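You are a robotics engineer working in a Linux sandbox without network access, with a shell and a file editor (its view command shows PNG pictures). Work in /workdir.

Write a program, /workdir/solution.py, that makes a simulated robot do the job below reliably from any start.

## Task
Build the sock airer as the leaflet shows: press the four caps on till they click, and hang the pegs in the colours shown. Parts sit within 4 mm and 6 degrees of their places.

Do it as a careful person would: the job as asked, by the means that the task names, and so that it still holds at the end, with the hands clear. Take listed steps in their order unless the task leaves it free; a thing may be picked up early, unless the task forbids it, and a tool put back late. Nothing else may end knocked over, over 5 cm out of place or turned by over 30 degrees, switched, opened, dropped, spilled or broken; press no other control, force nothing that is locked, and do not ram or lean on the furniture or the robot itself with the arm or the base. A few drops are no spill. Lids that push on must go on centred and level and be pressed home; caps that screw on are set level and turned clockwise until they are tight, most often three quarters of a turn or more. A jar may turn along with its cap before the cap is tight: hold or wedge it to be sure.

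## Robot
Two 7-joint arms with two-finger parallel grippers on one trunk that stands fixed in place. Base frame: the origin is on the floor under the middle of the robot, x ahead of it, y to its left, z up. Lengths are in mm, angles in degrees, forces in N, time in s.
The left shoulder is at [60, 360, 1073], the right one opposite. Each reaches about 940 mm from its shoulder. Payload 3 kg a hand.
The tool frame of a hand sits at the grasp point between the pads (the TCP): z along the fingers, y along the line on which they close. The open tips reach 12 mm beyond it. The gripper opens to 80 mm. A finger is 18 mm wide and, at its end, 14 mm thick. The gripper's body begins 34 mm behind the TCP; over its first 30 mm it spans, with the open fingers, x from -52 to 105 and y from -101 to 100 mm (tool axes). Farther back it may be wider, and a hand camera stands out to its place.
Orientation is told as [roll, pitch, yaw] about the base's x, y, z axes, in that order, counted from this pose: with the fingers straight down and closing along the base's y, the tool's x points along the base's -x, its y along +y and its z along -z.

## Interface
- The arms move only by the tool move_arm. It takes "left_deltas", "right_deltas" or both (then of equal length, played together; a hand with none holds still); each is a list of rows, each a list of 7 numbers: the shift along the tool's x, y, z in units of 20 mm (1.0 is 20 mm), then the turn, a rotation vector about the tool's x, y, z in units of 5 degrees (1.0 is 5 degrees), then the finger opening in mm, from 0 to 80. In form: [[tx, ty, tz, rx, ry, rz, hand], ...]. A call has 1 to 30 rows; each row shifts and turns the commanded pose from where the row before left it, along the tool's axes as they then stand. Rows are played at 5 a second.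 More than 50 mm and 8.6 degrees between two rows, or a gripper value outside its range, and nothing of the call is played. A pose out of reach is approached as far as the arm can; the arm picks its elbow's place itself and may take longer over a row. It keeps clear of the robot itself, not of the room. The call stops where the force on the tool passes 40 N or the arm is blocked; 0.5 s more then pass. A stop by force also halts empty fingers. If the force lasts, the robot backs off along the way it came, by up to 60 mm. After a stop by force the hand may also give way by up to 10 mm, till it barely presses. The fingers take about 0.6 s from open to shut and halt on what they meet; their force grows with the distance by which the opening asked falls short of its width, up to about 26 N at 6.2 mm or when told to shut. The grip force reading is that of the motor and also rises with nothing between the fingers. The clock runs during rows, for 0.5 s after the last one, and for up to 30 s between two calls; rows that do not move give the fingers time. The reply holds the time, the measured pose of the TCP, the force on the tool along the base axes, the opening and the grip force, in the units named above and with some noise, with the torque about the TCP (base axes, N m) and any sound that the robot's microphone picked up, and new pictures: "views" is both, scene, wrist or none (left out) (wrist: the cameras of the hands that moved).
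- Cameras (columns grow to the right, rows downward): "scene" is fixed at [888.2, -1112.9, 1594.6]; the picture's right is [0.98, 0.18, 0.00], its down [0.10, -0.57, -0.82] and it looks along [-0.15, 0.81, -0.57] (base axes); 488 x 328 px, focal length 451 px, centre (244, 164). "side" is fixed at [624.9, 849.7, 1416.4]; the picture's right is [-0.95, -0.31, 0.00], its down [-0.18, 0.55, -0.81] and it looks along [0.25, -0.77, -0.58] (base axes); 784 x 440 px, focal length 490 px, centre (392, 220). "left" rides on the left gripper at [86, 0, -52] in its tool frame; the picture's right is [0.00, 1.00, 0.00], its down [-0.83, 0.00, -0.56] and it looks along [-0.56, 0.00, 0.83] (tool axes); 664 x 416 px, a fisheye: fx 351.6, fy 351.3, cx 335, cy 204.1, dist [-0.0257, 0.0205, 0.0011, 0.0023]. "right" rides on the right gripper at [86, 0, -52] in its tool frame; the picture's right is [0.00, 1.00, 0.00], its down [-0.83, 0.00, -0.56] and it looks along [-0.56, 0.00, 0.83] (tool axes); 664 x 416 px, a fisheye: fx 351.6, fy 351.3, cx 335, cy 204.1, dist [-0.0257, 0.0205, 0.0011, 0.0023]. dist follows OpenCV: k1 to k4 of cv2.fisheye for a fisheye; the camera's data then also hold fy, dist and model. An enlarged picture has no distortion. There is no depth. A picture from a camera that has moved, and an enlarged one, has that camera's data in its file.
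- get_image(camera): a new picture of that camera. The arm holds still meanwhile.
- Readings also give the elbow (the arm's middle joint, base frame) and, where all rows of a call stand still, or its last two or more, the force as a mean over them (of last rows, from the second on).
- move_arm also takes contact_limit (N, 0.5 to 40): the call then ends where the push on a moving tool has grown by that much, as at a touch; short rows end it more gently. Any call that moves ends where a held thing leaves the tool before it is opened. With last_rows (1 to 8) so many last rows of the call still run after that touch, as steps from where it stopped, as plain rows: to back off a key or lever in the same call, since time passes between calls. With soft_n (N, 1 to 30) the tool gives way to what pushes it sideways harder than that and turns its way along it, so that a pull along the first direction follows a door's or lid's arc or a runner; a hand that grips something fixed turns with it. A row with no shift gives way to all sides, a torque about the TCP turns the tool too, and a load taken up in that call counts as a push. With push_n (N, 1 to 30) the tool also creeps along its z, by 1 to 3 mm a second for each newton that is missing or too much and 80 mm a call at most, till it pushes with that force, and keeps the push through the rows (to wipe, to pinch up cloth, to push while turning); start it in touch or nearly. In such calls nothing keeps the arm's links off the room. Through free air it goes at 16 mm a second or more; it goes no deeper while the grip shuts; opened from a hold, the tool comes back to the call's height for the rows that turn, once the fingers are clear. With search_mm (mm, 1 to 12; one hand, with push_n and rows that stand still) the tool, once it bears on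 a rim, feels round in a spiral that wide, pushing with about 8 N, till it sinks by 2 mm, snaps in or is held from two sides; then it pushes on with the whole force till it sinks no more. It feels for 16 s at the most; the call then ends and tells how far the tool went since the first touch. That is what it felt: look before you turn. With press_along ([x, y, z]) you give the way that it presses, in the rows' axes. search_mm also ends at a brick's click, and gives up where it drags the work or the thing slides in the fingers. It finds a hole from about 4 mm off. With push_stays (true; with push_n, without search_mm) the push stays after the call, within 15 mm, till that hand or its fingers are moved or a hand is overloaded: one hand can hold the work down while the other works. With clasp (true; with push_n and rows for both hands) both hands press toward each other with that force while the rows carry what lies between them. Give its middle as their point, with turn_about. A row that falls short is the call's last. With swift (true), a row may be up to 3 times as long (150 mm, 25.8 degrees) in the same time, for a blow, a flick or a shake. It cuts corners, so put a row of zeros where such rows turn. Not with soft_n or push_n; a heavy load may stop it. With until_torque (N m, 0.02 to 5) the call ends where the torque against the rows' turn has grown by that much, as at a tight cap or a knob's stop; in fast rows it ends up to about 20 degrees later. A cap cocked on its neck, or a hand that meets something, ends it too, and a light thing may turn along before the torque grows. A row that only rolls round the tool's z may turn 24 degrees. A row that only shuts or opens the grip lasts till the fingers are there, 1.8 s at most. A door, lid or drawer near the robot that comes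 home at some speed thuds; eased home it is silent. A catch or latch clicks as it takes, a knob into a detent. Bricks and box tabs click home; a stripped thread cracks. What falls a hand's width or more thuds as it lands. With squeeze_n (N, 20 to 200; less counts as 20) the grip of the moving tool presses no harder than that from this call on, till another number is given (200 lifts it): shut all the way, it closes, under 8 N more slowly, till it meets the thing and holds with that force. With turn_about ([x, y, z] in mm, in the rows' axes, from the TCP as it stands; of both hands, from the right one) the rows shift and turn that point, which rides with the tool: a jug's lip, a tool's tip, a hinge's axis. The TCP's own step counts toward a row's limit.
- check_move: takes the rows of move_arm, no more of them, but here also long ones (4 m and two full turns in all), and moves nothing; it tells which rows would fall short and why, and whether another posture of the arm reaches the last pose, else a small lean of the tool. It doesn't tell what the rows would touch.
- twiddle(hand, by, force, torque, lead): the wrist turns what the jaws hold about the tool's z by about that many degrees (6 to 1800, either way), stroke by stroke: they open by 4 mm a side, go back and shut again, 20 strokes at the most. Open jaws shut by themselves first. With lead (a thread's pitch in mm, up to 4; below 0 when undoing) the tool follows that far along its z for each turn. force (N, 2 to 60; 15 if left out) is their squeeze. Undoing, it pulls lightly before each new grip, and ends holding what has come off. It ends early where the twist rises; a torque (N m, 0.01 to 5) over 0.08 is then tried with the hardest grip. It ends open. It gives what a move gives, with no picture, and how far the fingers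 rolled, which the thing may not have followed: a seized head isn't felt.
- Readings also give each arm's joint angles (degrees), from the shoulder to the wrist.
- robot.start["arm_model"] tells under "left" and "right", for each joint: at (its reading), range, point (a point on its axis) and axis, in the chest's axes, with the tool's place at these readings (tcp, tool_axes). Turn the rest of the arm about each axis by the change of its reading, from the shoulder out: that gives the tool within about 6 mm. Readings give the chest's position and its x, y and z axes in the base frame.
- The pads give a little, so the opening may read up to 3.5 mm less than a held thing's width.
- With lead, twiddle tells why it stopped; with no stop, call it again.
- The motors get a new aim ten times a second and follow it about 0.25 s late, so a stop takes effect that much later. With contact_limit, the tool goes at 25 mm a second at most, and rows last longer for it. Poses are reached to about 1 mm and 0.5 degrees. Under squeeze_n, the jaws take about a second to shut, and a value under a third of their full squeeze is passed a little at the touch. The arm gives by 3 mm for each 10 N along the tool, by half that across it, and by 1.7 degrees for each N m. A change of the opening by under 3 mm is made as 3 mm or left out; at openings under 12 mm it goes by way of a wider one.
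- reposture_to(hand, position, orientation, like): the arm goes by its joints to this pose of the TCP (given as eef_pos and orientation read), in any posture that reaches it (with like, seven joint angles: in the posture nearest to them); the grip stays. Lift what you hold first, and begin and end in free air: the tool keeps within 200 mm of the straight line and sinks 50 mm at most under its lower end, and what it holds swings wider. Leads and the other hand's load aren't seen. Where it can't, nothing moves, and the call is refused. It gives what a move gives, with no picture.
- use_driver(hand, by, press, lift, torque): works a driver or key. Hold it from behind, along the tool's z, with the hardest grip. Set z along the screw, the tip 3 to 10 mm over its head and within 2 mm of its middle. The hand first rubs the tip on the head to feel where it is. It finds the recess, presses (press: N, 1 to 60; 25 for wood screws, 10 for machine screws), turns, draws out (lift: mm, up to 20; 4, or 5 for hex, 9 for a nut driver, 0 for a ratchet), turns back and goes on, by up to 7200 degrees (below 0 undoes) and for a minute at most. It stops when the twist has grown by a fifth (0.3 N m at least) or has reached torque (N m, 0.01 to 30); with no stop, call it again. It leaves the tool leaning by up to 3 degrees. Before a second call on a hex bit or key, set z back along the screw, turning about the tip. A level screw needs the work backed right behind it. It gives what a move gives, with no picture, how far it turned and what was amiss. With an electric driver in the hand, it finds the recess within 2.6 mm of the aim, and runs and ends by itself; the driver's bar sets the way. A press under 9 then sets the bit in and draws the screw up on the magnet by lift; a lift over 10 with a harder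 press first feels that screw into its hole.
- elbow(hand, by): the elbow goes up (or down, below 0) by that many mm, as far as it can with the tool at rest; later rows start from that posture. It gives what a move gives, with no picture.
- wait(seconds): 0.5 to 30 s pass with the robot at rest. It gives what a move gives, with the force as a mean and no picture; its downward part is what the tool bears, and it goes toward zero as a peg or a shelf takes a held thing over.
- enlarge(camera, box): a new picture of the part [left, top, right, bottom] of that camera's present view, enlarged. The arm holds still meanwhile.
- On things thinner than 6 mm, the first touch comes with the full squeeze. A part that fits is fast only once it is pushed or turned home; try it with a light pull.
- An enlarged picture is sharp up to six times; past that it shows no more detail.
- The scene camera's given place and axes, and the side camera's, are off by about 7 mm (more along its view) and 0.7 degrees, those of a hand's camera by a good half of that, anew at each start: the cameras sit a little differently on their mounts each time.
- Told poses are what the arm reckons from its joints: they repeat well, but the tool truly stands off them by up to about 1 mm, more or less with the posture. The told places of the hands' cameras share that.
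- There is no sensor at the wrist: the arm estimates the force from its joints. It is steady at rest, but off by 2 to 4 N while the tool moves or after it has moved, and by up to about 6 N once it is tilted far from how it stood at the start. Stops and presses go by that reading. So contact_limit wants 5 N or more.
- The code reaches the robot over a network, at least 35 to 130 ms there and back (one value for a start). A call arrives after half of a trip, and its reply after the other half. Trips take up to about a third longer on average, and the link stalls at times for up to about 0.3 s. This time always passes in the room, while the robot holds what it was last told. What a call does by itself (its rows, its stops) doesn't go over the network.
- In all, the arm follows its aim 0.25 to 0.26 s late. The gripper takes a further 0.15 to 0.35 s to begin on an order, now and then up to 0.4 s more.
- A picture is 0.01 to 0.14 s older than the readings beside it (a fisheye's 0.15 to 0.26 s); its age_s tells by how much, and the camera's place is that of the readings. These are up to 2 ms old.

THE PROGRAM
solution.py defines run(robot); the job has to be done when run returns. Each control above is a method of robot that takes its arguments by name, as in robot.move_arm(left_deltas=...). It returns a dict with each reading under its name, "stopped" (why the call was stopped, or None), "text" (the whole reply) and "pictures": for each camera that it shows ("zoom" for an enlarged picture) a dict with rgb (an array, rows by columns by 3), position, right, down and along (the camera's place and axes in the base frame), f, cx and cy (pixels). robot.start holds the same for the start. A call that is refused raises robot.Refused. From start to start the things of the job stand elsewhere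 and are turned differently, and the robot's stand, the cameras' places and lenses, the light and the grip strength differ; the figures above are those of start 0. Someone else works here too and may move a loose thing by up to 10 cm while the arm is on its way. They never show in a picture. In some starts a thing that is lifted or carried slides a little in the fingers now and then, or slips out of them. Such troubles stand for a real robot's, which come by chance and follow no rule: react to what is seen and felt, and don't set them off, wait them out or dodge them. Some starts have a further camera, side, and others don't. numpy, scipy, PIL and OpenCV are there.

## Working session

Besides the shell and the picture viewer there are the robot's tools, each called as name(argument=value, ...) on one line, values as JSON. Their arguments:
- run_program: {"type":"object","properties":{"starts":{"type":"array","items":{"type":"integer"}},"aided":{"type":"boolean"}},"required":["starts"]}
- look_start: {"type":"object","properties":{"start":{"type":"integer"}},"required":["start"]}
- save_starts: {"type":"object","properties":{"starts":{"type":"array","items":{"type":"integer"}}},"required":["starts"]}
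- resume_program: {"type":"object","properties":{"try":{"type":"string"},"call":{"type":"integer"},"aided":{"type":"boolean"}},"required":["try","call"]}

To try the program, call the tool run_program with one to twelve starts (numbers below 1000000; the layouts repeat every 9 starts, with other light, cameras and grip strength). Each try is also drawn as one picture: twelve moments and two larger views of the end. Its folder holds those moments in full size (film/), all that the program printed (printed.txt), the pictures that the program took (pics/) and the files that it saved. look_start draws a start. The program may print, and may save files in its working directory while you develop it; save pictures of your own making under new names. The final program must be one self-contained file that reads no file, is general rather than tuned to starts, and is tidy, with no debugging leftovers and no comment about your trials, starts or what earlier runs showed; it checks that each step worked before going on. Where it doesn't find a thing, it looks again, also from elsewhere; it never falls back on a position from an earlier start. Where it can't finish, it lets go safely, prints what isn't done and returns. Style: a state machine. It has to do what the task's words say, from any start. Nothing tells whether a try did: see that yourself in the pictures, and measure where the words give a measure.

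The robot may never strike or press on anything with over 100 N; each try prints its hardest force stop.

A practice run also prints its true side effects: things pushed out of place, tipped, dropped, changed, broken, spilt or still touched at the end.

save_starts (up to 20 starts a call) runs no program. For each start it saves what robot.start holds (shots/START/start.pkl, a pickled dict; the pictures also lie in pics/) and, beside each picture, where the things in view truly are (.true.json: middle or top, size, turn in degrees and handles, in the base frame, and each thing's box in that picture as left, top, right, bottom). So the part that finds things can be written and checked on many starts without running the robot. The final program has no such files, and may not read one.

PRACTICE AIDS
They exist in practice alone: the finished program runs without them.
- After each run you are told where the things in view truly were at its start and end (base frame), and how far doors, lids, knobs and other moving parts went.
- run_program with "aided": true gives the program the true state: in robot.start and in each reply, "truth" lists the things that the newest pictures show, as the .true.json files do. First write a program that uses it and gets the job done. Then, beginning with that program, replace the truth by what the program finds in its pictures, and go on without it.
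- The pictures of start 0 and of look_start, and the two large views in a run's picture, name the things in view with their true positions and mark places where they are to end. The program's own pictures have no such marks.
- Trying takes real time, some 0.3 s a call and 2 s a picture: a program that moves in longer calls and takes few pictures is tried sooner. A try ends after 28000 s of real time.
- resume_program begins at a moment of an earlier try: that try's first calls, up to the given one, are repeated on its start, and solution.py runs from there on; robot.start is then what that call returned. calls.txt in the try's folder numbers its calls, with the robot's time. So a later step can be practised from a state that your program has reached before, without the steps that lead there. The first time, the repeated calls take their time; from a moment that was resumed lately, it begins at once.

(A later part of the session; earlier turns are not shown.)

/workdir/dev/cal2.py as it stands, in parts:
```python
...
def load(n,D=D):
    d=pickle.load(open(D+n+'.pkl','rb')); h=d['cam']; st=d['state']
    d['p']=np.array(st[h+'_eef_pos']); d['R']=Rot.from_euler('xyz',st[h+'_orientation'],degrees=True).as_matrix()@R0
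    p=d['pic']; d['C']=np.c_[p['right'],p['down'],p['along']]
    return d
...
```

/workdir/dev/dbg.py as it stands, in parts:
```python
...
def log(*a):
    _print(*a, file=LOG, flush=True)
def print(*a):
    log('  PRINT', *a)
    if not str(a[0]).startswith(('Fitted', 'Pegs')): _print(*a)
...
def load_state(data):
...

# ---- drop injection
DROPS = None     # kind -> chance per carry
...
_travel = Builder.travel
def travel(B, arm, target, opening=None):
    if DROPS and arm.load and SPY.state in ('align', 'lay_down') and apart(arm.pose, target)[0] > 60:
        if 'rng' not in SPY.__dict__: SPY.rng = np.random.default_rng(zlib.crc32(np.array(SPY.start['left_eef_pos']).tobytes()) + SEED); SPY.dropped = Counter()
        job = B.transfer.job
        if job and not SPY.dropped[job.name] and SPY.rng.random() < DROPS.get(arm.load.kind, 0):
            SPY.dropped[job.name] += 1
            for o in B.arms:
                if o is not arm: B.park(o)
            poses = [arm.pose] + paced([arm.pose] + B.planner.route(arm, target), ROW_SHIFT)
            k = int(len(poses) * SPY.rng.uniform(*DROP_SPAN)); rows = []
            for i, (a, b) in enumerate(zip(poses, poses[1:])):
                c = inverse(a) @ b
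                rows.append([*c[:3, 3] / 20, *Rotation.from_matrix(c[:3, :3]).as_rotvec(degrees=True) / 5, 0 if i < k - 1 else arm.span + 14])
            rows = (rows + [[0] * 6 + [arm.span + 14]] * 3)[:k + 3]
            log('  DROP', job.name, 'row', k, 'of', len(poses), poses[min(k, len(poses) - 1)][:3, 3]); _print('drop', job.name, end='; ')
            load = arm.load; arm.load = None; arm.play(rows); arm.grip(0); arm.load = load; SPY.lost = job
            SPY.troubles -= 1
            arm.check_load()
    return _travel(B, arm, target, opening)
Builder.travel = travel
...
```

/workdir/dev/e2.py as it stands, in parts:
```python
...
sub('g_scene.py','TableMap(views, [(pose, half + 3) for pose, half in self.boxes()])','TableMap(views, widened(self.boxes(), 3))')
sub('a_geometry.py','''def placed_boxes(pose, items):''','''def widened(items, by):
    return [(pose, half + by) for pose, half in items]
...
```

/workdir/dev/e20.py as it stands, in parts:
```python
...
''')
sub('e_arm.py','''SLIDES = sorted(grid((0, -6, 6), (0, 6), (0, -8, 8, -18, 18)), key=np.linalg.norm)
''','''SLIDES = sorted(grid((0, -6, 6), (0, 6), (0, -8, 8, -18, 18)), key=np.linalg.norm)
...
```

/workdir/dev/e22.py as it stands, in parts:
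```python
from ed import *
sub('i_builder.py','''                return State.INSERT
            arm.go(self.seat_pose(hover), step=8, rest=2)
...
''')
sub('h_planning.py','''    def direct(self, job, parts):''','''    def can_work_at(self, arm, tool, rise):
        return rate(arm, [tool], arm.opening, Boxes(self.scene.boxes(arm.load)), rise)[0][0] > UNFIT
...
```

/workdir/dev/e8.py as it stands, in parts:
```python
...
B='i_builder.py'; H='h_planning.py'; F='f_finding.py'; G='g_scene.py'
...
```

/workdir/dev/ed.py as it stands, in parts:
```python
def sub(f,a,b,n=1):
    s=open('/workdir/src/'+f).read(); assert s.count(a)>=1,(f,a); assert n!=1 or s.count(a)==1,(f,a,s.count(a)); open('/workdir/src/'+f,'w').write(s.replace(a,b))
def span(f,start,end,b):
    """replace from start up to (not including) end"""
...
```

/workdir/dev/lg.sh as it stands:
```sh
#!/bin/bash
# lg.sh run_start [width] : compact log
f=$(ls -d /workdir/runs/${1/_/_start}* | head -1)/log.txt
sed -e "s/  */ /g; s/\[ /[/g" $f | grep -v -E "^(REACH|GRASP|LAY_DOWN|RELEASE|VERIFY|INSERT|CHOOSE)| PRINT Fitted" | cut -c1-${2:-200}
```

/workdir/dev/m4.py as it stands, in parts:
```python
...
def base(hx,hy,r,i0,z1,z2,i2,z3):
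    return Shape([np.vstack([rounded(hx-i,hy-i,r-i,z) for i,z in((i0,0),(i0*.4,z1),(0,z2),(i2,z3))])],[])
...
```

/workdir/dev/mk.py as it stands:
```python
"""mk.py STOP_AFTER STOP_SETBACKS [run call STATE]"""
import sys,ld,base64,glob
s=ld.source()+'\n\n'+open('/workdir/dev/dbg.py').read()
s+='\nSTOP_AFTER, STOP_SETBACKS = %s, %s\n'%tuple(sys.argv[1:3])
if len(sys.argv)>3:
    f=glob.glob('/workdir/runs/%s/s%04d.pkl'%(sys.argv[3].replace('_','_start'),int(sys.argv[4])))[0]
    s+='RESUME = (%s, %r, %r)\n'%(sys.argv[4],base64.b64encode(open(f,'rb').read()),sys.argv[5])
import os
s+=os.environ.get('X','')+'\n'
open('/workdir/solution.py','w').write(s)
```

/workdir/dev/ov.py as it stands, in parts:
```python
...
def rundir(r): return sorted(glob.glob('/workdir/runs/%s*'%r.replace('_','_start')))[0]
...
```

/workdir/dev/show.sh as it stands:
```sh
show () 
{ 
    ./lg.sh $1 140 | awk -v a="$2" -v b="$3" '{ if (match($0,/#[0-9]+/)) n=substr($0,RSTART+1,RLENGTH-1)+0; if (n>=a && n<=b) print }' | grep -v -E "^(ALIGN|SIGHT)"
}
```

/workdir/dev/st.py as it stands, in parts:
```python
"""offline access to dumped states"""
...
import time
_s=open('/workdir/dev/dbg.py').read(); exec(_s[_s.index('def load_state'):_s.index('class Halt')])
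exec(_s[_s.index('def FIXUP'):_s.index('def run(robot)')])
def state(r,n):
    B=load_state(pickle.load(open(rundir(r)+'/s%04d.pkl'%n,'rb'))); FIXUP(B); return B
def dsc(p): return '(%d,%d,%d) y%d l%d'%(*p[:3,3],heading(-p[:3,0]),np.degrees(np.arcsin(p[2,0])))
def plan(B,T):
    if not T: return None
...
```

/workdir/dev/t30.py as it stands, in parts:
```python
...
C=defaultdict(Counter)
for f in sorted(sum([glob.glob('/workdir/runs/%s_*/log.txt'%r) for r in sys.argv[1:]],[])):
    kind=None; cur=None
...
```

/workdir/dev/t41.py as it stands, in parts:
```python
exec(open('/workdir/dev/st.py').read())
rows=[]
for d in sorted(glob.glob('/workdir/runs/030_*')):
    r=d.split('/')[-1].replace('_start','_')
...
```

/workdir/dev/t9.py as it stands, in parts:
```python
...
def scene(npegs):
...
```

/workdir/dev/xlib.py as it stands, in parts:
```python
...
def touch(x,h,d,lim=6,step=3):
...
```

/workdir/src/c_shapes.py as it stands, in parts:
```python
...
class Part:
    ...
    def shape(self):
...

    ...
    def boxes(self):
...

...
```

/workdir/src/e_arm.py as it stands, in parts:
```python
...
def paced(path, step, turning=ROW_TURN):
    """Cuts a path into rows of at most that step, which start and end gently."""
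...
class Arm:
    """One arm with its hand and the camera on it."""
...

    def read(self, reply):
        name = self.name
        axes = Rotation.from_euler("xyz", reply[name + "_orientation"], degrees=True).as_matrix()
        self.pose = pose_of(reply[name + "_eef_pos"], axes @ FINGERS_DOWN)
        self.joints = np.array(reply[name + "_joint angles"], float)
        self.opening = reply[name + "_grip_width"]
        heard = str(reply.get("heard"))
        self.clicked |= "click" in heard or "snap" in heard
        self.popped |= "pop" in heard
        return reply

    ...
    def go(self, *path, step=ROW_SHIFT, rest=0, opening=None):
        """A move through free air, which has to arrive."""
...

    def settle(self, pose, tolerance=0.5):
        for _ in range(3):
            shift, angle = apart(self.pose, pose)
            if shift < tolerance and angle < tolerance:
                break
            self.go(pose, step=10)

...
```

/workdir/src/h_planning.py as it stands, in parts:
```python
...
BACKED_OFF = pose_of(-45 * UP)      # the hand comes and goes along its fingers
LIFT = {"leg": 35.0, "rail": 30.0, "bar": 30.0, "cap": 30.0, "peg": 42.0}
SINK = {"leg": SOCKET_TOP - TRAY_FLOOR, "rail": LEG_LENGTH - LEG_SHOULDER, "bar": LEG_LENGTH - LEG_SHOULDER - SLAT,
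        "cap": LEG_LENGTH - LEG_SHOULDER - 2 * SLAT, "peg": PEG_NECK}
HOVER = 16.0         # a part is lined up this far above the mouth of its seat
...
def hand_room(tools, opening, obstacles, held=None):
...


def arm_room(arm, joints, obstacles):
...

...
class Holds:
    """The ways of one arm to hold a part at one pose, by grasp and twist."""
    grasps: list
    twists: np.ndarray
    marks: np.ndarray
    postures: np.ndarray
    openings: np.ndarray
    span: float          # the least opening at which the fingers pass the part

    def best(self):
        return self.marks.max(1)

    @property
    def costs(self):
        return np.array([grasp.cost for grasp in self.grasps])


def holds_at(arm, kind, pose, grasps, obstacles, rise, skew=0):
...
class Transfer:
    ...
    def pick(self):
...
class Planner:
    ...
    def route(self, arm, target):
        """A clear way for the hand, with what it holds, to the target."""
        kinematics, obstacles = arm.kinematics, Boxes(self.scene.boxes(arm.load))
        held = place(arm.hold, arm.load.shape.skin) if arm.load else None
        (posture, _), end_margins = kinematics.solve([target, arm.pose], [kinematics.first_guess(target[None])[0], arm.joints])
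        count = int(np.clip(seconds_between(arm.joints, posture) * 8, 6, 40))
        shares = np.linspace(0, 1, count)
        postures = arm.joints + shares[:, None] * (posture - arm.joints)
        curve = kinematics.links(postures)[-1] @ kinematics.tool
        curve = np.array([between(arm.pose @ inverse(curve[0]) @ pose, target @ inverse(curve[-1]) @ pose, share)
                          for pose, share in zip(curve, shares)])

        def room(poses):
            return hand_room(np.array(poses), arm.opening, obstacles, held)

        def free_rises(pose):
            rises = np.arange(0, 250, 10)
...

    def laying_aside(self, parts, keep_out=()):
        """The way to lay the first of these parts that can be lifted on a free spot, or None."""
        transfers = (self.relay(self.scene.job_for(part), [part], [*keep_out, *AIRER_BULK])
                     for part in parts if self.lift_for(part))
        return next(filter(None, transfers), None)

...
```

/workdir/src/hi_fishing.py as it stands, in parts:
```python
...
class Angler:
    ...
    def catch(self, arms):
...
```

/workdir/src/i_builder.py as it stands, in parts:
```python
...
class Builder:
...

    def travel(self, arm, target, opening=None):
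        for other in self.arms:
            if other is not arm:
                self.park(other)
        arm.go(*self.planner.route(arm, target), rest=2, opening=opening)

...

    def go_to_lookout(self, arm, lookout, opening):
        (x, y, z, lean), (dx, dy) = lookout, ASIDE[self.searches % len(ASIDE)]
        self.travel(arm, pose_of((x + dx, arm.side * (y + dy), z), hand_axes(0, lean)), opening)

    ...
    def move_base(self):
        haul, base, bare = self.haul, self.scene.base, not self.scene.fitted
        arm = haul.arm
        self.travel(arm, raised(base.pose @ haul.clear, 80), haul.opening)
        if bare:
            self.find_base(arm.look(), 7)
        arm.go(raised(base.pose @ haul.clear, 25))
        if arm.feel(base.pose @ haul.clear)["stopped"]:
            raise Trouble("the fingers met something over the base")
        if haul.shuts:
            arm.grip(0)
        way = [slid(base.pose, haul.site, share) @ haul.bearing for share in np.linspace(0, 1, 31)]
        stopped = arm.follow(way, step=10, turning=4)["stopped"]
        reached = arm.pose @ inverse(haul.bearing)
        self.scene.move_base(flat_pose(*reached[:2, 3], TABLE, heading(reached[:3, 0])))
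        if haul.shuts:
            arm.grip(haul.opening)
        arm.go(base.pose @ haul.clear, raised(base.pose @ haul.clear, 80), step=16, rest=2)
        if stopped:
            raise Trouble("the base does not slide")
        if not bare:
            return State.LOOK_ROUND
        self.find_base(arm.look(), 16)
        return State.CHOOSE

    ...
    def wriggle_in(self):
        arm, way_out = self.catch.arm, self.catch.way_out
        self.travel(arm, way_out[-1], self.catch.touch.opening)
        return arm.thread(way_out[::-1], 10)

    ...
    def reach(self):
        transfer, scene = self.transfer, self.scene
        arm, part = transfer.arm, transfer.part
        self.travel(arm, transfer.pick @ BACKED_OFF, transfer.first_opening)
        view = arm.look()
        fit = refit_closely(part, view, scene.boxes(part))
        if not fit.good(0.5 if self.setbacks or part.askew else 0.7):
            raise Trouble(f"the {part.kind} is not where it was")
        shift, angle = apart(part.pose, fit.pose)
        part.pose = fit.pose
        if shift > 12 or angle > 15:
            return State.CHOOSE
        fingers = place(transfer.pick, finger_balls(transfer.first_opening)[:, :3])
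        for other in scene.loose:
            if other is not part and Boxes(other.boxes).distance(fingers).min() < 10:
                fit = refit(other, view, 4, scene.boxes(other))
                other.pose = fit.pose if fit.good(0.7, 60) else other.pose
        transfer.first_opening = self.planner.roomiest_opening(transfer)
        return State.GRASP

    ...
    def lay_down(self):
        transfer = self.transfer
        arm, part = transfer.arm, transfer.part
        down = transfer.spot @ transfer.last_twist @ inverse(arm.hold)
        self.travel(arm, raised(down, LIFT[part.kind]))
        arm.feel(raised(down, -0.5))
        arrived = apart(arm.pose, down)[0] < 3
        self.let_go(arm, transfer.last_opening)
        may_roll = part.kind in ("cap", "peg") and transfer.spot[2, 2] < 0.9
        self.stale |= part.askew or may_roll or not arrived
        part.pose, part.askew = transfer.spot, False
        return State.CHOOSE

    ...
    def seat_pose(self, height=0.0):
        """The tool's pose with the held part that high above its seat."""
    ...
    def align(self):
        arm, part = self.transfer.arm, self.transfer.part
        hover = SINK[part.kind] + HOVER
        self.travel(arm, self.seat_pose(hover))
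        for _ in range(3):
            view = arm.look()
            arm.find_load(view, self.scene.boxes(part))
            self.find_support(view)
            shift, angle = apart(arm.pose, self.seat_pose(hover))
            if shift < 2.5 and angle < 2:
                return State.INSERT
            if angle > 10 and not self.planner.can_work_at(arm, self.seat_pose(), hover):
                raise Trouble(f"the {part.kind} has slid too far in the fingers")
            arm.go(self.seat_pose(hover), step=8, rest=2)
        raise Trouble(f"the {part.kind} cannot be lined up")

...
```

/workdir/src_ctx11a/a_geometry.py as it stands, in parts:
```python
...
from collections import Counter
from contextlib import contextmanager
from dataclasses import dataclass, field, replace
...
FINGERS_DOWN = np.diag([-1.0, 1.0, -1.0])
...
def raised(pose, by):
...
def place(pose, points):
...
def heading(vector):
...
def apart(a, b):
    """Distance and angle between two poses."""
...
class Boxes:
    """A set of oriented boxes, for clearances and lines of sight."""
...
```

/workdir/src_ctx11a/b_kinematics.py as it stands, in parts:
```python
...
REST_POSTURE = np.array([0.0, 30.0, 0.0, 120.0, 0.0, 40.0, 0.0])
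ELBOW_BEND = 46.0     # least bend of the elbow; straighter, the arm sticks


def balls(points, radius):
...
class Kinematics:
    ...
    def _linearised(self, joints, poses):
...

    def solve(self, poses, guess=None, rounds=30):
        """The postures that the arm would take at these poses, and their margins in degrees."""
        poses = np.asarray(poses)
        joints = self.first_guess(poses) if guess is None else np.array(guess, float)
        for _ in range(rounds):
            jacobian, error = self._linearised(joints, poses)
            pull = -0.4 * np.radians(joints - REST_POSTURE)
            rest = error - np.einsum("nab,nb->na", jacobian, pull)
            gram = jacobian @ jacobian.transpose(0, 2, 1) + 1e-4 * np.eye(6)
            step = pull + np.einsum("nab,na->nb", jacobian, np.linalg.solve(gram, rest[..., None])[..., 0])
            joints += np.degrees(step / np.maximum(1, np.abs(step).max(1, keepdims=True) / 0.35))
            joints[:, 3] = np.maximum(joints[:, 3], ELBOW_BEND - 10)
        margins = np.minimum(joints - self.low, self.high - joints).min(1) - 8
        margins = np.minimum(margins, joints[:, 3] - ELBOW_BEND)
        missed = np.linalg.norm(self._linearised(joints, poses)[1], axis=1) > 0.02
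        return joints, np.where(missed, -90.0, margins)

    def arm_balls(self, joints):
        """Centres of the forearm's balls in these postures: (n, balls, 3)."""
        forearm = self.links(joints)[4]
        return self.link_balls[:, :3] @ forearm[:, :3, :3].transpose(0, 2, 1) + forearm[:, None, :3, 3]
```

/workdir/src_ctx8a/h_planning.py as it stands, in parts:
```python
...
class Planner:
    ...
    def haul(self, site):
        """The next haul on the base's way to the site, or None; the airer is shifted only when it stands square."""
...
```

```bash
cd /workdir/dev; export OMP_NUM_THREADS=1; cat > e23.py <<'E'
from ed import *
sub('b_kinematics.py','''    def solve(self, poses, guess=None, rounds=30):
        """The postures that the arm would take at these poses, and their margins in degrees."""''',
'''    def solve(self, poses, guess=None, rounds=30, easing=0.4):
        """Easy postures for these poses, and their margins in degrees."""''')
sub('b_kinematics.py','pull = -0.4 * np.radians','pull = -easing * np.radians')
sub('b_kinematics.py','''    def arm_balls(self, joints):''','''    def along(self, starts, path):
        """The postures and margins on a path from each start: the arm turns its joints no more than it must."""
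        steps = [(starts, None)]
        for pose in path:
            steps.append(self.solve([pose] * len(starts), steps[-1][0], 2, easing=0))
        return tuple(map(np.array, zip(*steps[1:])))

    def swivels(self, joints, pose):
        """Postures and margins at this pose, with the elbow swung step by step to one side, and to the other."""
        poses, steps, ways = np.array([pose, pose]), [(np.array([joints, joints]), None)], np.outer((1, -1), np.ones(7))
        for _ in range(6):
            idle = np.linalg.svd(self._linearised(steps[-1][0], poses)[0])[2][:, -1]
            ways = idle * np.sign(np.sum(idle * ways, axis=1, keepdims=True))
            steps.append(self.solve(poses, steps[-1][0] + SWIVEL_STEP * ways, 3, easing=0))
        return tuple(map(np.array, zip(*steps[1:])))

    def arm_balls(self, joints):''')
sub('b_kinematics.py','''straighter, the arm sticks
''','''straighter, the arm sticks
SWIVEL_STEP = 22.0    # of all joints together; the tool hardly stirs in so short a step
''')
sub('e_arm.py','''    def settle(self, pose, tolerance=0.5):''','''    def swivel(self, postures):
        """Swings the elbow through these postures, with the tool staying where it is."""
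        angles = Rotation.from_matrix(self.pose[:3, :3] @ FINGERS_DOWN).as_euler("xyz", degrees=True)
        here = dict(hand=self.name, position=self.pose[:3, 3].tolist(), orientation=angles.tolist())
        with suppress(self.robot.Refused):
            for posture in postures:
                self.read(self.robot.reposture_to(**here, like=posture.tolist()))

    def settle(self, pose, tolerance=0.5):''')
sub('a_geometry.py','from contextlib import contextmanager','from contextlib import contextmanager, suppress')
sub('h_planning.py','''    def laying_aside(self''','''    def swivel_on(self, arm, way, onward):
        """Where on its way the arm should swing its elbow, and through which postures, to get by and on.

        The elbow's place depends on all that the arm did before, and may be far from the easy one.
        """
        kinematics, obstacles = arm.kinematics, Boxes(self.scene.boxes(arm.load))
        path = way + paced([way[-1], *onward], 15, 3) if onward else way

        def comfort(postures, margins):
            rooms = arm_room(arm, postures.reshape(-1, 7), obstacles).reshape(margins.shape)
            return np.minimum(rooms, 30 + 4 * np.minimum(margins, 0))

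        postures, margins = kinematics.along(arm.joints[None], path)
        comforts = comfort(postures, margins)[:, 0]
        free = np.minimum(hand_room(np.array(way), arm.opening, obstacles, arm.held), comforts[:len(way)] + 10)
        tight = np.flatnonzero((comforts < 10) & (np.arange(len(path)) > np.argmax(free > 20)))
        if not len(tight) or free.max() <= 20:
            return 0, []
        stop = np.argmax(np.minimum(free[:tight[0]], 60))
        swivels, margins = kinematics.swivels(postures[stop, 0], path[stop])
        later = comfort(*kinematics.along(swivels.reshape(-1, 7), path[stop:])).min(0).reshape(margins.shape)
        marks = np.minimum(np.minimum.accumulate(comfort(swivels, margins)), later).clip(None, 18) - np.c_[:len(swivels)]
        count, side = np.unravel_index(np.argmax(marks), marks.shape)
        return (stop, list(swivels[:count + 1, side])) if marks.max() > comforts[stop:].min() + 3 else (0, [])

    def laying_aside(self''')
sub('h_planning.py','''        held = place(arm.hold, arm.load.shape.skin) if arm.load else None
''','')
sub('h_planning.py','''arm.opening, obstacles, held)

        def free_rises''','''arm.opening, obstacles, arm.held)

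        def free_rises''')
sub('e_arm.py','''    def read(self, reply):''','''    @property
    def held(self):
        return place(self.hold, self.load.shape.skin) if self.load else None

    def read(self, reply):''')
span('i_builder.py','''    def travel(self, arm, target, opening=None):''','''    def go_to_lookout''','''    def drive(self, arm, target, opening=None, onward=()):
        """Takes a hand to the target, in a posture that also suits the poses it is to go on to."""
        way = paced([arm.pose, *self.planner.route(arm, target)], 15, 3)
        stop, swivel = self.planner.swivel_on(arm, way, list(onward))
        if swivel:
            arm.go(*way[:stop + 1], rest=1)
            arm.swivel(swivel)
        arm.go(*way[stop:], rest=2, opening=opening)

    def travel(self, arm, target, opening=None, onward=()):
        for other in self.arms:
            if other is not arm:
                self.park(other)
        self.drive(arm, target, opening, onward)

    def park(self, arm):
        if not arm.parked:
            self.drive(arm, arm.parking)

''')
sub('i_builder.py','''        self.travel(arm, raised(base.pose @ haul.clear, 80), haul.opening)
''','''        self.travel(arm, raised(base.pose @ haul.clear, 80), haul.opening, [base.pose @ haul.clear])
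''')
sub('i_builder.py','''way_out[-1], self.catch.touch.opening)''','''way_out[-1], self.catch.touch.opening, way_out[::-1])''')
sub('i_builder.py','''transfer.pick @ BACKED_OFF, transfer.first_opening)''','''transfer.pick @ BACKED_OFF, transfer.first_opening, [transfer.pick])''')
sub('i_builder.py','''raised(down, LIFT[part.kind]))''','''raised(down, LIFT[part.kind]), onward=[down, down @ BACKED_OFF])''')
sub('i_builder.py','''        self.travel(arm, self.seat_pose(hover))
''','''        self.travel(arm, self.seat_pose(hover), onward=[self.seat_pose(), self.seat_pose() @ BACKED_OFF])
''')
E
python3 e23.py
python3 - <<'E'
s=open('/workdir/dev/dbg.py').read()
s=s.replace("def travel(B, arm, target, opening=None):","def travel(B, arm, target, opening=None, onward=()):").replace("return _travel(B, arm, target, opening)","return _travel(B, arm, target, opening, onward)")
s=s.replace("# ---- drop injection","""_swivel = Arm.swivel
def swivel(a, postures):
    q, p, t = a.joints, a.pose, SPY.t
    _swivel(a, postures)
    log('  SWIVEL', a.name, len(postures), p[:3, 3], q.round(), '->', a.joints.round(), 'off %.0f' % np.abs(a.joints - postures[-1]).max(), 'moved %.1f %.1f' % apart(p, a.pose), 'dt %.1f' % (SPY.t - t))
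Arm.swivel = swivel
# ---- drop injection""")
open('/workdir/dev/dbg.py','w').write(s)
E
cat > t44.py <<'E'
exec(open('/workdir/dev/st.py').read())
np.set_printoptions(precision=0)
tot=0;cnt=0
for d in sorted(glob.glob('/workdir/runs/030_*')):
    r=d.split('/')[-1].replace('_start','_')
    for l in open(d+'/log.txt'):
        if not l.startswith(('REACH','ALIGN')): continue
        n=int(l.split()[1][1:]); B=load_state(pickle.load(open(d+'/s%04d.pkl'%n,'rb'))); T=B.transfer
        if T is None: continue
        a=T.arm
        if l[0]=='R': target,on=T.pick@BACKED_OFF,[T.pick]
        elif T.job and a.load: target,on=B.seat_pose(SINK[T.part.kind]+HOVER),[B.seat_pose(),B.seat_pose()@BACKED_OFF]
        else: continue
        try: way=paced([a.pose,*B.planner.route(a,target)],15,3)
        except Trouble as e: print(r,n,e); continue
        t=time.process_time(); stop,sw=B.planner.swivel_on(a,way,on); tot+=time.process_time()-t; cnt+=1
        ob=Boxes(B.scene.boxes(a.load)); path=way+paced([way[-1],*on],15,3)
        q,m=a.kinematics.along(a.joints[None],path); r0=arm_room(a,q[:,0],ob)
        if sw:
            q2,m2=a.kinematics.along(sw[-1][None],path[stop:]); print(r,n,l[:5],a.name,T.part.kind,dsc(on[0]),'stop',stop,len(way),'steps',len(sw),'room %d -> %d margin %d -> %d'%(r0[stop:].min(),arm_room(a,q2[:,0],ob).min(),m[stop:].min(),m2.min()),q2[-1,0])
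        elif r0.min()<5 or m.min()<-6: print(r,n,l[:5],a.name,T.part.kind,dsc(on[0]),'NO FIX room %d at %d/%d margin %d at %d'%(r0.min(),r0.argmin(),len(way),m.min(),m.argmin()))
print(cnt,tot/cnt)
E
timeout 570 python3 t44.py
```

```text
030_300 568 REACH right peg (717,-189,755) y65 l-18 stop 0 55 steps 4 room -33 -> 25 margin 33 -> 34 [-22.  57.  36. 101. -32.  24. -39.]
030_300 590 REACH right peg (717,-189,755) y65 l-18 stop 0 55 steps 4 room -32 -> 21 margin 32 -> 35 [-21.  56.  34. 101. -28.  23. -41.]
030_300 612 REACH right peg (710,-174,760) y90 l-18 stop 0 52 steps 5 room -17 -> 31 margin 31 -> 23 [-32.  67.  51.  95. -45.  41. -58.]
030_301 370 REACH right cap (666,-235,756) y-134 l10 stop 0 40 steps 1 room 37 -> 37 margin -9 -> 0 [ -23.   47.   31.  113.  -41.   23. -189.]
030_301 405 REACH right cap (674,-194,757) y60 l-29 stop 2 67 steps 1 room -4 -> 22 margin 28 -> 27 [-21.  50.  34. 117.   7.   3. -68.]
030_303 274 REACH left rail (674,300,755) y-92 l10 stop 0 43 steps 3 room -22 -> 33 margin 27 -> 27 [ 12.  42.  -6. 109. -12.  31. -74.]
030_304 390 REACH right cap (698,-192,757) y90 l-19 stop 1 38 steps 1 room 3 -> 19 margin 25 -> 25 [-23.  55.  37. 101. -18.  31. -74.]
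030_307 160 REACH left leg (836,220,755) y-176 l9 stop 20 35 steps 2 room 3 -> 21 margin 19 -> 17 [  -5.   69.   24.   64.  -34.   44. -151.]
030_307 200 REACH left rail (676,300,755) y-89 l10 stop 0 46 steps 1 room 1 -> 18 margin 37 -> 42 [ 18.  43. -11. 108.  -5.  32. -76.]
030_308 183 ALIGN left leg (604,-132,830) y0 l-50 stop 0 53 steps 2 room 37 -> 37 margin -11 -> 15 [ 94.  55. -54. 109. -31.   6.  95.]
030_308 627 REACH right peg (824,-301,828) y-60 l-50 stop 0 38 steps 1 room 37 -> 37 margin -5 -> 0 [ 28.  57. -23.  79. -46.  43. 111.]
030_308 650 REACH right peg (779,-348,828) y-60 l-50 stop 0 41 steps 2 room 37 -> 37 margin -12 -> 0 [ 39.  54. -39.  96. -38.  30. 110.]
030_308 708 REACH left peg (837,57,757) y177 l43 stop 0 72 steps 6 room -3 -> 27 margin 17 -> 3 [-140.  -75.  153.   70.    5.    1. -146.]
030_311 236 REACH left rail (671,281,753) y-88 l0 stop 0 24 steps 1 room 7 -> 22 margin 45 -> 45 [ 14.  41.  -7. 110.   9.  29. -87.]
605 0.0660180440942151
```

```bash
cd /workdir/dev; python3 mk.py 6 4 030_303 270 CHOOSE; source show.sh; show 030_303 60 76 >/dev/null; sed -n '/^MOVE_BASE #66/,/^LOOK_ROUND/p' ../runs/030_start303/log.txt | cut -c1-400; sed -n '/^RECOVER #72/,/^REACH/p' ../runs/030_start303/log.txt | cut -c1-200
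```

```text
MOVE_BASE #66 t=115
   fit #68 base 0.70/448 e0.8 moved [0.1 1.7 0. ] [0.  0.  0.1] err [ 0.9  0.6 -0.1]
   #70 t=124 r 8.0 [780.3, 3.3, 762.8] F [-1.9, -1.0, 3.4] w 80.1  
   #72 t=129 r  [604.3, 2.8, 761.3] F [-0.6, 0.4, 3.9] w 80.1 STOPPED stopped in row 2 (right hand): the force on the tool passed its limit at 40 N (the readings are from after the stop); the commanded pose is now the me 
  TROUBLE the right arm did not arrive: stopped in row 2 (right hand): the force on the tool passed its limit at 40 N (the readings are from after the stop); the commanded pose is now the measured one
  PRINT Setback in MOVE_BASE: the right arm did not arrive: stopped in row 2 (right hand): the force on the tool passed its limit at 40 N (the readings are from after the stop); the commanded pose is now the measured one
RECOVER #72 t=129
CHOOSE #73 t=130
LOOK_ROUND #73 t=130
RECOVER #72 t=129
CHOOSE #73 t=130
LOOK_ROUND #73 t=130
TAKE_STOCK #82 t=147
  STOCK {'rail': 2, 'leg': 4, 'cap': 4, 'peg': 8, 'bar': 2} base [687.5   2.4] 0 cpu 11
  FALLEN peg blue [ 839.6 -356.4  792.3] axis [-29.   8.  95.] askew
  FALLEN peg yellow [ 841.2 -407.8  798.6] axis [-67.  31.  68.] askew
LOOK_CLOSER #82 t=147
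   !! #85 yellow dolly peg is at [820.0, -397.0, 786.0] model [ 841.2 -407.8  798.6] 
   !! #85 blue dolly peg is at [835.0, -354.0, 786.0] model [ 839.6 -356.4  792.3] 
TAKE_STOCK #89 t=174
  STOCK {'rail': 2, 'peg': 8, 'cap': 4, 'leg': 4, 'bar': 2} base [687.5   2.4] 0 cpu 7
CHOOSE #89 t=174
  PLAN left leg (801,391) y-10 l0 -> SPOT (770,511) y-90 l0 m60 o28/28 cpu 2s
REACH #89 t=174
```

resume_program(try="030_start303", call=270, aided=true)

```text
start 303: the program ran to its end; ended at 543 s after 45 calls; force stops 1, the hardest at 40 N; side effects: none; picture: runs/032_start303/film.png
truly, at the start (base frame, mm): teal airer base middle [855.0, -8.0, 758.0], turned -98.0 degrees; white airer leg middle [832.0, 205.0, 748.0], turned -86.0 degrees; white airer leg middle [865.0, 274.0, 748.0], turned -92.0 degrees; white airer leg middle [817.0, 316.0, 748.0], turned -86.0 degrees; white airer leg middle [823.0, 387.0, 748.0], turned -101.0 degrees; grey end rail middle [608.0, 270.0, 746.0], turned 2.0 degrees; wooden peg bar middle [638.0, 21.0, 746.0], turned -93.0 degrees; grey end rail middle [675.0, 301.0, 746.0], turned -2.0 degrees; wooden peg bar middle [693.0, -7.0, 746.0], turned -88.0 degrees; red dolly peg middle [850.0, -312.0, 786.0], turned -109.0 degrees; red dolly peg middle [789.0, -338.0, 786.0], turned -109.0 degrees; yellow dolly peg middle [819.0, -253.0, 786.0], turned -109.0 degrees; yellow dolly peg middle [820.0, -397.0, 786.0], turned -109.0 degrees; purple dolly peg middle [774.0, -381.0, 786.0], turned -109.0 degrees; purple dolly peg middle [865.0, -269.0, 786.0], turned -109.0 degrees; blue dolly peg middle [835.0, -354.0, 786.0], turned -109.0 degrees
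truly, at the end (base frame, mm): teal airer base middle [688.0, 3.0, 758.0], turned -91.0 degrees; white airer leg middle [759.0, -126.0, 852.0], turned -91.0 degrees; white airer leg middle [763.0, 130.0, 852.0], turned 179.0 degrees; white airer leg middle [617.0, 132.0, 852.0], turned 180.0 degrees; white airer leg middle [614.0, -124.0, 852.0], turned 179.0 degrees; grey end rail middle [691.0, 131.0, 926.0], turned 89.0 degrees; wooden peg bar middle [735.0, -525.0, 746.0], turned 150.0 degrees; grey end rail middle [686.0, -125.0, 926.0], turned -91.0 degrees; wooden peg bar middle [700.0, -420.0, 746.0], turned -30.0 degrees; red dolly peg middle [850.0, -312.0, 786.0], turned -109.0 degrees; red dolly peg middle [789.0, -338.0, 786.0], turned -109.0 degrees; yellow dolly peg middle [819.0, -253.0, 786.0], turned -109.0 degrees; yellow dolly peg middle [820.0, -397.0, 786.0], turned -109.0 degrees; purple dolly peg middle [774.0, -381.0, 786.0], turned -109.0 degrees; purple dolly peg middle [865.0, -269.0, 786.0], turned -109.0 degrees; blue dolly peg middle [835.0, -354.0, 786.0], turned -109.0 degrees
halted at 315
```

```bash
cd /workdir/dev; export OMP_NUM_THREADS=1; ./lg.sh 032_303 170 | head -30; cat > t45.py <<'E'
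exec(open('/workdir/dev/st.py').read())
B=load_state(pickle.load(open(rundir('030_303')+'/s0072.pkl','rb')))
a=B.arms[0]; print(dsc(a.pose),a.joints,B.scene.base.pose[:3,3],heading(B.scene.base.pose[:3,0]),dsc(B.scene.base.pose@B.haul.clear),dsc(B.scene.base.pose@B.haul.bearing), dsc(B.haul.site@B.haul.bearing))
print(hand_room(a.pose,80,Boxes(B.scene.boxes())), arm_room(a,a.joints[None],Boxes(B.scene.boxes())))
E
python3 t45.py; sed -n '69,74p' ../runs/030_start303/calls.txt
```

```text
 PLAN left rail (674,300) y-92 l10 -> right rail (686,-124) y179 l9 m60 o34/34 cpu 0s
SIGHT_SEAT #270 t=0
 fit #272 leg 1.00/32 e1.0 moved [0.4 0.3 0. ] [-0. -0. -0.2] err [1.1 1.1 0. ]
 fit #274 leg 0.82/66 e0.9 moved [0.3 1. 0. ] [-0.2 -0.6 0.3] err [1. 0.9 0. ]
 SWIVEL left 2 [609.4 -105.7 1029.6] [58. 36. -24. 76. 14. 71. -174.] -> [34. 34. 9. 76. -6. 70. -164.] off 0 moved 0.2 0.1 dt 2.5
 fit #279 rail 0.99/371 e1.0 moved [0.5 0.7 -0. ] [0. 0. -0.1] err [-0. 0.6 -0. ]
 #281 t=496 l 8.0 [675.0, 301.5, 755.2] F [-0.8, 0.1, 0.6] w 34.3 
 #282 t=497 l [675.0, 301.5, 755.2] F [-0.9, 0.1, 0.6] w 21.2 
ALIGN #283 t=498
 load #285 rail best 0.87 slid [-0.4 -0.3 0.4] [0.1 0.3 0. ] err [0.4 0.6 -0.7] cpu 0.1
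 #290 t=510 l 12 [686.4, -124.6, 936.0] F [-0.6, -0.2, 1.6] w 21.2 
 fit #293 rail 0.92/303 e0.9 moved [-0.8 -0.4 -0.1] [-0. -0.2 -0.4] err [0.3 0.7 -0.1]
 PLAN left rail (607,270) y-87 l0 -> left rail (689,131) y0 l0 m61 o34/34 cpu 0s
SIGHT_SEAT #293 t=513
 fit #295 leg 1.00/42 e1.0 moved [0.9 -0.3 0. ] [0.6 -0.6 -0. ] err [1. 1.5 0. ]
 fit #297 leg 0.94/63 e1.0 moved [1.3 0.7 0. ] [0.6 -0.7 -0.1] err [1.5 1.8 0. ]
 fit #299 rail 0.99/345 e1.0 moved [0.4 0.5 -0. ] [0. 0. -0.1] err [-0.2 0.9 -0. ]
 #302 t=526 l 8.0 [607.6, 271.6, 753.6] F [-0.6, 1.0, 0.3] w 34.2 
 #304 t=527 l [608.0, 271.0, 753.8] F [-1.4, 0.3, 0.4] w 21.2 
ALIGN #305 t=528
 load #307 rail best 0.96 slid [0.1 -0.1 0.5] [0.1 0.5 0. ] err [0.4 0.5 -0.3] cpu 0.1
 #312 t=540 l 12 [691.2, 131.6, 933.8] F [-1.2, -0.6, 4.2] w 21.2 
 fit #315 rail 0.99/287 e1.0 moved [0.7 -0.1 -0.1] [0. 0.2 -0.2] err [-0.1 0.5 -0.1]
 PRINT halted at 315
END t=542 calls 315 cpu 4 rss 101
(604,2,761) y179 l29 [ 36.7  43.5  -6.3 107.6 -73.1  12.1 -76.5] [688.24   2.14 740.  ] -0.40000091016538536 (612,2,763) y179 l30 (602,2,763) y179 l30 (602,2,763) y-180 l29
1.054931640625 [37.]
69 122.1 s move_arm
70 123.8 s move_arm
71 128.0 s move_arm
72 128.9 s move_arm
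73 130.3 s move_arm
74 136.3 s move_arm
```

```bash
cd /workdir/dev; python3 - <<'E'
from ed import *
sub('i_builder.py','''        arm.go(base.pose @ haul.clear, raised(base.pose @ haul.clear, 80), step=16, rest=2)''','''        arm.go(*(raised(base.pose @ haul.clear, by) for by in (5, 80)), step=16, rest=2)''')
E
source show.sh; echo; show 030_300 308 326; echo; show 030_300 415 436; echo; show 030_301 148 166; echo;  show 030_304 412 428; echo; show 030_304 448 462; echo; show 030_310 175 192
```

```text
TAKE_STOCK #310 t=531
 STOCK {'peg': 8, 'cap': 4} base [684.2 -1.7] 0 cpu 4
 PLAN right cap (654,-327) y135 l30 -> far left cap (757,125) y-165 l30 m59 o32/32 cpu 1s
 fit #313 cap 0.00/40 e0.0 moved [0.1 1.2 0. ] [-0. 0. 0.] 
 fit #313 cap 0.00/40 e0.0 moved [0.1 1.2 0. ] [-0. 0. 0.] 
 fit #313 cap 0.00/45 e0.0 moved [-0.2 1.3 0. ] [0. -0. 0.] 
 fit #313 cap 0.00/45 e0.0 moved [-0.9 0.1 0. ] [0. -0. 0.] 
 fit #313 cap 0.00/45 e0.0 moved [-0.1 0.1 -0. ] [0. -0. 0.1] 
 fit #313 cap 0.00/45 e0.0 moved [-0.1 2. 0. ] [-0. -0. -0.] 
 fit #313 cap 0.00/45 e0.0 moved [-2. 0.9 0. ] [-0. -0. 0.1] 
 fit #313 cap 0.00/45 e0.0 moved [-0.1 0.2 0. ] [-0. -0. -0.] 
 fit #313 cap 0.00/45 e0.0 moved [0.6 1.4 0. ] [0. 0. 0.] 
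 fit #313 cap 0.00/45 e0.0 moved [-0.9 0.6 0. ] [0. -0. 0.] 
 fit #313 cap 0.00/45 e0.0 moved [-0.9 2.1 0. ] [0. -0. 0.] 
 fit #313 cap 0.00/45 e0.0 moved [-0.1 1.6 0. ] [-0. 0. 0.] 
 fit #313 cap 0.00/45 e0.0 moved [-0.8 2.4 0. ] [-0. -0. 0.] 
 fit #313 cap 0.00/45 e0.0 moved [-0.5 2.3 0. ] [0. 0. -0.] 
 fit #313 cap 0.00/70 e0.0 moved [-1. 2. 0.] [-0. -0. 0.] 
 TROUBLE the cap is not where it was
 PRINT Setback in REACH: the cap is not where it was
RECOVER #313 t=546
LOOK_ROUND #313 t=546
TAKE_STOCK #322 t=562
 STOCK {'peg': 8, 'cap': 4} base [684.4 -1.7] 0 cpu 3
 PLAN right cap (619,-376) y120 l30 -> far left cap (757,125) y-165 l30 m59 o32/32 cpu 1s
 fit #325 cap 0.95/40 e1.0 moved [0.6 0.4 0. ] [-0. -0. 0.] 
 fit #325 cap 0.95/40 e1.0 moved [0.6 0.4 0. ] [-0. -0. 0.] 
 fit #325 cap 0.44/45 e0.5 moved [0.8 0. -0. ] [-0. 0. 2.4] 
 fit #325 cap 0.44/45 e0.3 moved [0.4 1. -0. ] [0. -0. -0.4] 
 fit #325 cap 0.40/45 e0.3 moved [-0.4 0.5 -0. ] [0. -0. -2.9] 
 fit #325 cap 0.38/45 e0.3 moved [0.5 -0.7 0. ] [0. -0. 2.8] 
 fit #325 cap 0.33/45 e0.3 moved [1.3 -0.5 0. ] [-0. -0. 1.5] 
 fit #325 cap 0.44/45 e0.3 moved [-0.3 1.2 -0. ] [-0. -0. -2.3] 
 fit #325 cap 0.33/45 e0.4 moved [1.2 0.6 -0. ] [0. 0. 0.5] 
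 fit #325 cap 0.40/45 e0.3 moved [0.2 0.8 -0. ] [-0. 0. 4.] 
 fit #325 cap 0.47/45 e0.5 moved [-0.2 0.7 -0. ] [-0. 0. -2.7] 
 fit #325 cap 0.53/45 e0.5 moved [0.5 -0.2 -0. ] [0. -0. 3.] 
 fit #325 cap 0.49/45 e0.3 moved [1.1 -0.3 0. ] [-0. -0. -0.8] 
 fit #325 cap 0.44/45 e0.4 moved [1.3 0.2 -0. ] [-0. -0. -1.2] 
 fit #325 cap 0.53/70 e0.6 moved [1. -0.5 -0. ] [0. 0. -0.] 

 #418 t=728 r [695.1, -307.0, 756.2] F [-2.0, -1.7, 0.8] w 18.7 
 load #421 cap best 0.73 slid [0.9 -0.5 -0.3] [0.4 2.6 -0. ] cpu 0.7
 fit #421 bar 0.40/136 e0.9 moved [3.7 -2.7 -0. ] [-0. -0. 0.4] err [1.9 -2.8 -0. ]
 TROUBLE the near bar is not where it was
 PRINT Setback in ALIGN: the near bar is not where it was
RECOVER #421 t=734
 #423 t=741 r 8.0 [695.0, -306.5, 755.7] F [-2.6, -2.3, 2.7] w 18.5 
LOOK_ROUND #425 t=744
TAKE_STOCK #434 t=759
 STOCK {'peg': 8, 'cap': 1} base [685.3 -1.8] 0 cpu 4
 PLAN right cap (698,-314) y14 l0 -> near right cap (612,-128) y59 l0 m62 o32/32 cpu 1s

 #148 t=283 l 8.0 [770.3, 432.8, 756.6] F [0.0, -0.2, -1.0] w 28.2 
 #150 t=285 l [770.2, 433.8, 756.6] F [-0.2, -0.6, -0.2] w 15.5 
 load #153 leg best 0.94 slid [-2. -0.2 -1.4] [0. 1.7 -0.1] err [-0. -0.2 1.6] cpu 0.1
 fit #153 base 0.41/222 e0.6 moved [0.5 0.8 -0. ] [0. -0. -1.2] err [-1.8 2.9 -0.1]
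 TROUBLE the base is not where it was
 PRINT Setback in ALIGN: the base is not where it was
RECOVER #153 t=292
 #155 t=301 l 8.0 [770.0, 431.5, 757.8] F [-0.4, -1.2, 2.9] w 15.5 
LOOK_ROUND #157 t=304

 fit #413 cap 1.00/48 e1.0 moved [0.1 -0.4 0.2] [0.2 -0.2 0. ] 
 PLAN right peg (769,-412) y135 l19 -> purple peg 1 of the far bar (759,72) y-149 l20 m61 o32/32 cpu 1s
 fit #415 peg_above 0.19/47 e0.4 moved [5.1 3.8 0. ] [-0.1 0. 0. ] err [2.1 -14. -1. ]
 TROUBLE the peg is not where it was
 PRINT Setback in REACH: the peg is not where it was
RECOVER #415 t=671
LOOK_ROUND #415 t=671
TAKE_STOCK #424 t=688
 STOCK {'peg': 8} base [686.5 -4.3] 0 cpu 4
 PLAN right peg (771,-394) y135 l19 -> purple peg 1 of the far bar (759,70) y-164 l19 m61 o32/32 cpu 1s
 fit #427 peg_above 0.75/48 e0.9 moved [0.5 1. -0. ] [-0.5 0.9 0. ] err [-0.3 1.3 -1. ]

 fit #449 peg 1.00/43 e1.0 moved [0. -1.6 -1.3] [0.1 -0.5 0. ] err [-0.4 -0.1 -1.3]
 PLAN right peg (813,-257) y-149 l20 -> purple peg 2 of the far bar (759,22) y-134 l19 m61 o32/32 cpu 1s
 fit #451 peg_above 0.67/48 e0.6 moved [0.4 0.6 -0. ] [-0.4 0.1 0. ] err [-1.7 1.4 -1. ]
 TROUBLE the peg is not where it was
 PRINT Setback in REACH: the peg is not where it was
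RECOVER #451 t=735
LOOK_ROUND #451 t=735
TAKE_STOCK #461 t=754
 STOCK {'peg': 7} base [686.4 -4.4] 0 cpu 3
 PLAN right peg (812,-257) y-149 l20 -> purple peg 2 of the far bar (759,22) y-134 l19 m59 o32/32 cpu 0s

 fit #176 leg 0.77/172 e0.8 moved [0.4 1.6 0. ] [1.2 0. -0.1] err [-0. 0.4 0. ]
 PLAN left leg (829,262) y179 l9 -> SPOT (770,294) y-90 l10 m59 o28/28 cpu 1s
 fit #178 leg 0.00/210 e0.0 moved [0.1 0.1 -0. ] [-0. -0. 0.1] 
 fit #178 leg 0.00/122 e0.0 moved [0. 0.7 -0. ] [-0. 0. -0.1] 
 fit #178 leg 0.00/147 e0.0 moved [0.2 0.1 -0. ] [-0. 0. 0.1] 
 fit #178 leg 0.00/171 e0.0 moved [0.3 0.7 -0. ] [-0. -0. -0.3] 
 fit #178 leg 0.00/191 e0.0 moved [-0.3 0.4 -0. ] [-0. -0. -0.4] 
 fit #178 leg 0.00/210 e0.0 moved [0.3 0.2 -0. ] [-0. -0. -0.4] 
 fit #178 leg 0.00/218 e0.0 moved [-0. -0.2 -0. ] [0. 0. 0.3] 
 fit #178 leg 0.00/222 e0.0 moved [5.5 -0.2 -0. ] [0. -0. 0.2] 
 fit #178 leg 0.00/225 e0.0 moved [-7.8 0.3 0. ] [0. 0. -0.2] 
 fit #178 leg 0.00/205 e0.0 moved [-0. -0.1 -0. ] [0. 0. 0.] 
 fit #178 leg 0.00/192 e0.0 moved [-0. -0. -0.] [0. 0. 0.] 
 fit #178 leg 0.00/180 e0.0 moved [0.5 0. -0. ] [-0. -0. 0.] 
 fit #178 leg 0.00/171 e0.0 moved [-0.4 0. 0. ] [-0. 0. -0.1] 
 fit #178 leg 0.00/157 e0.0 moved [-0. 0. -0.] [0. 0. 0.] 
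 fit #178 leg 0.00/140 e0.0 moved [0. -0. -0.] [0. -0. 0.] 
 fit #178 leg 0.00/124 e0.0 moved [0. 0. -0.] [0. -0. -0.] 
 fit #178 leg 0.00/108 e0.0 moved [0. -0.1 -0. ] [0. -0. 0.] 
 TROUBLE the leg is not where it was
 PRINT Setback in REACH: the leg is not where it was
RECOVER #178 t=295
LOOK_ROUND #178 t=295
TAKE_STOCK #188 t=316
 STOCK {'peg': 8, 'rail': 2, 'cap': 4, 'leg': 1, 'bar': 2} base [685.5 -6.7] 0 cpu 13
 PLAN left leg (749,214) y-13 l-20 -> SPOT (770,409) y-90 l-20 m51 o28/28 cpu 1s
 fit #190 leg 0.93/107 e0.9 moved [0.4 1.2 0. ] [0. 0. -0.2] err [0.2 0. 0. ]
```

```bash
cd /workdir/dev; X="DROPS={'cap':.17,'peg':.12,'leg':.1,'rail':.17,'bar':.17}; SKIP=(); DROP_SPAN=(.1,1); SEED=0" python3 mk.py 99 16; python3 -m pyflakes ../solution.py 2>/dev/null | head; python3 -c "import ast;ast.parse(open('/workdir/solution.py').read())"
```

```text
(no output)
```

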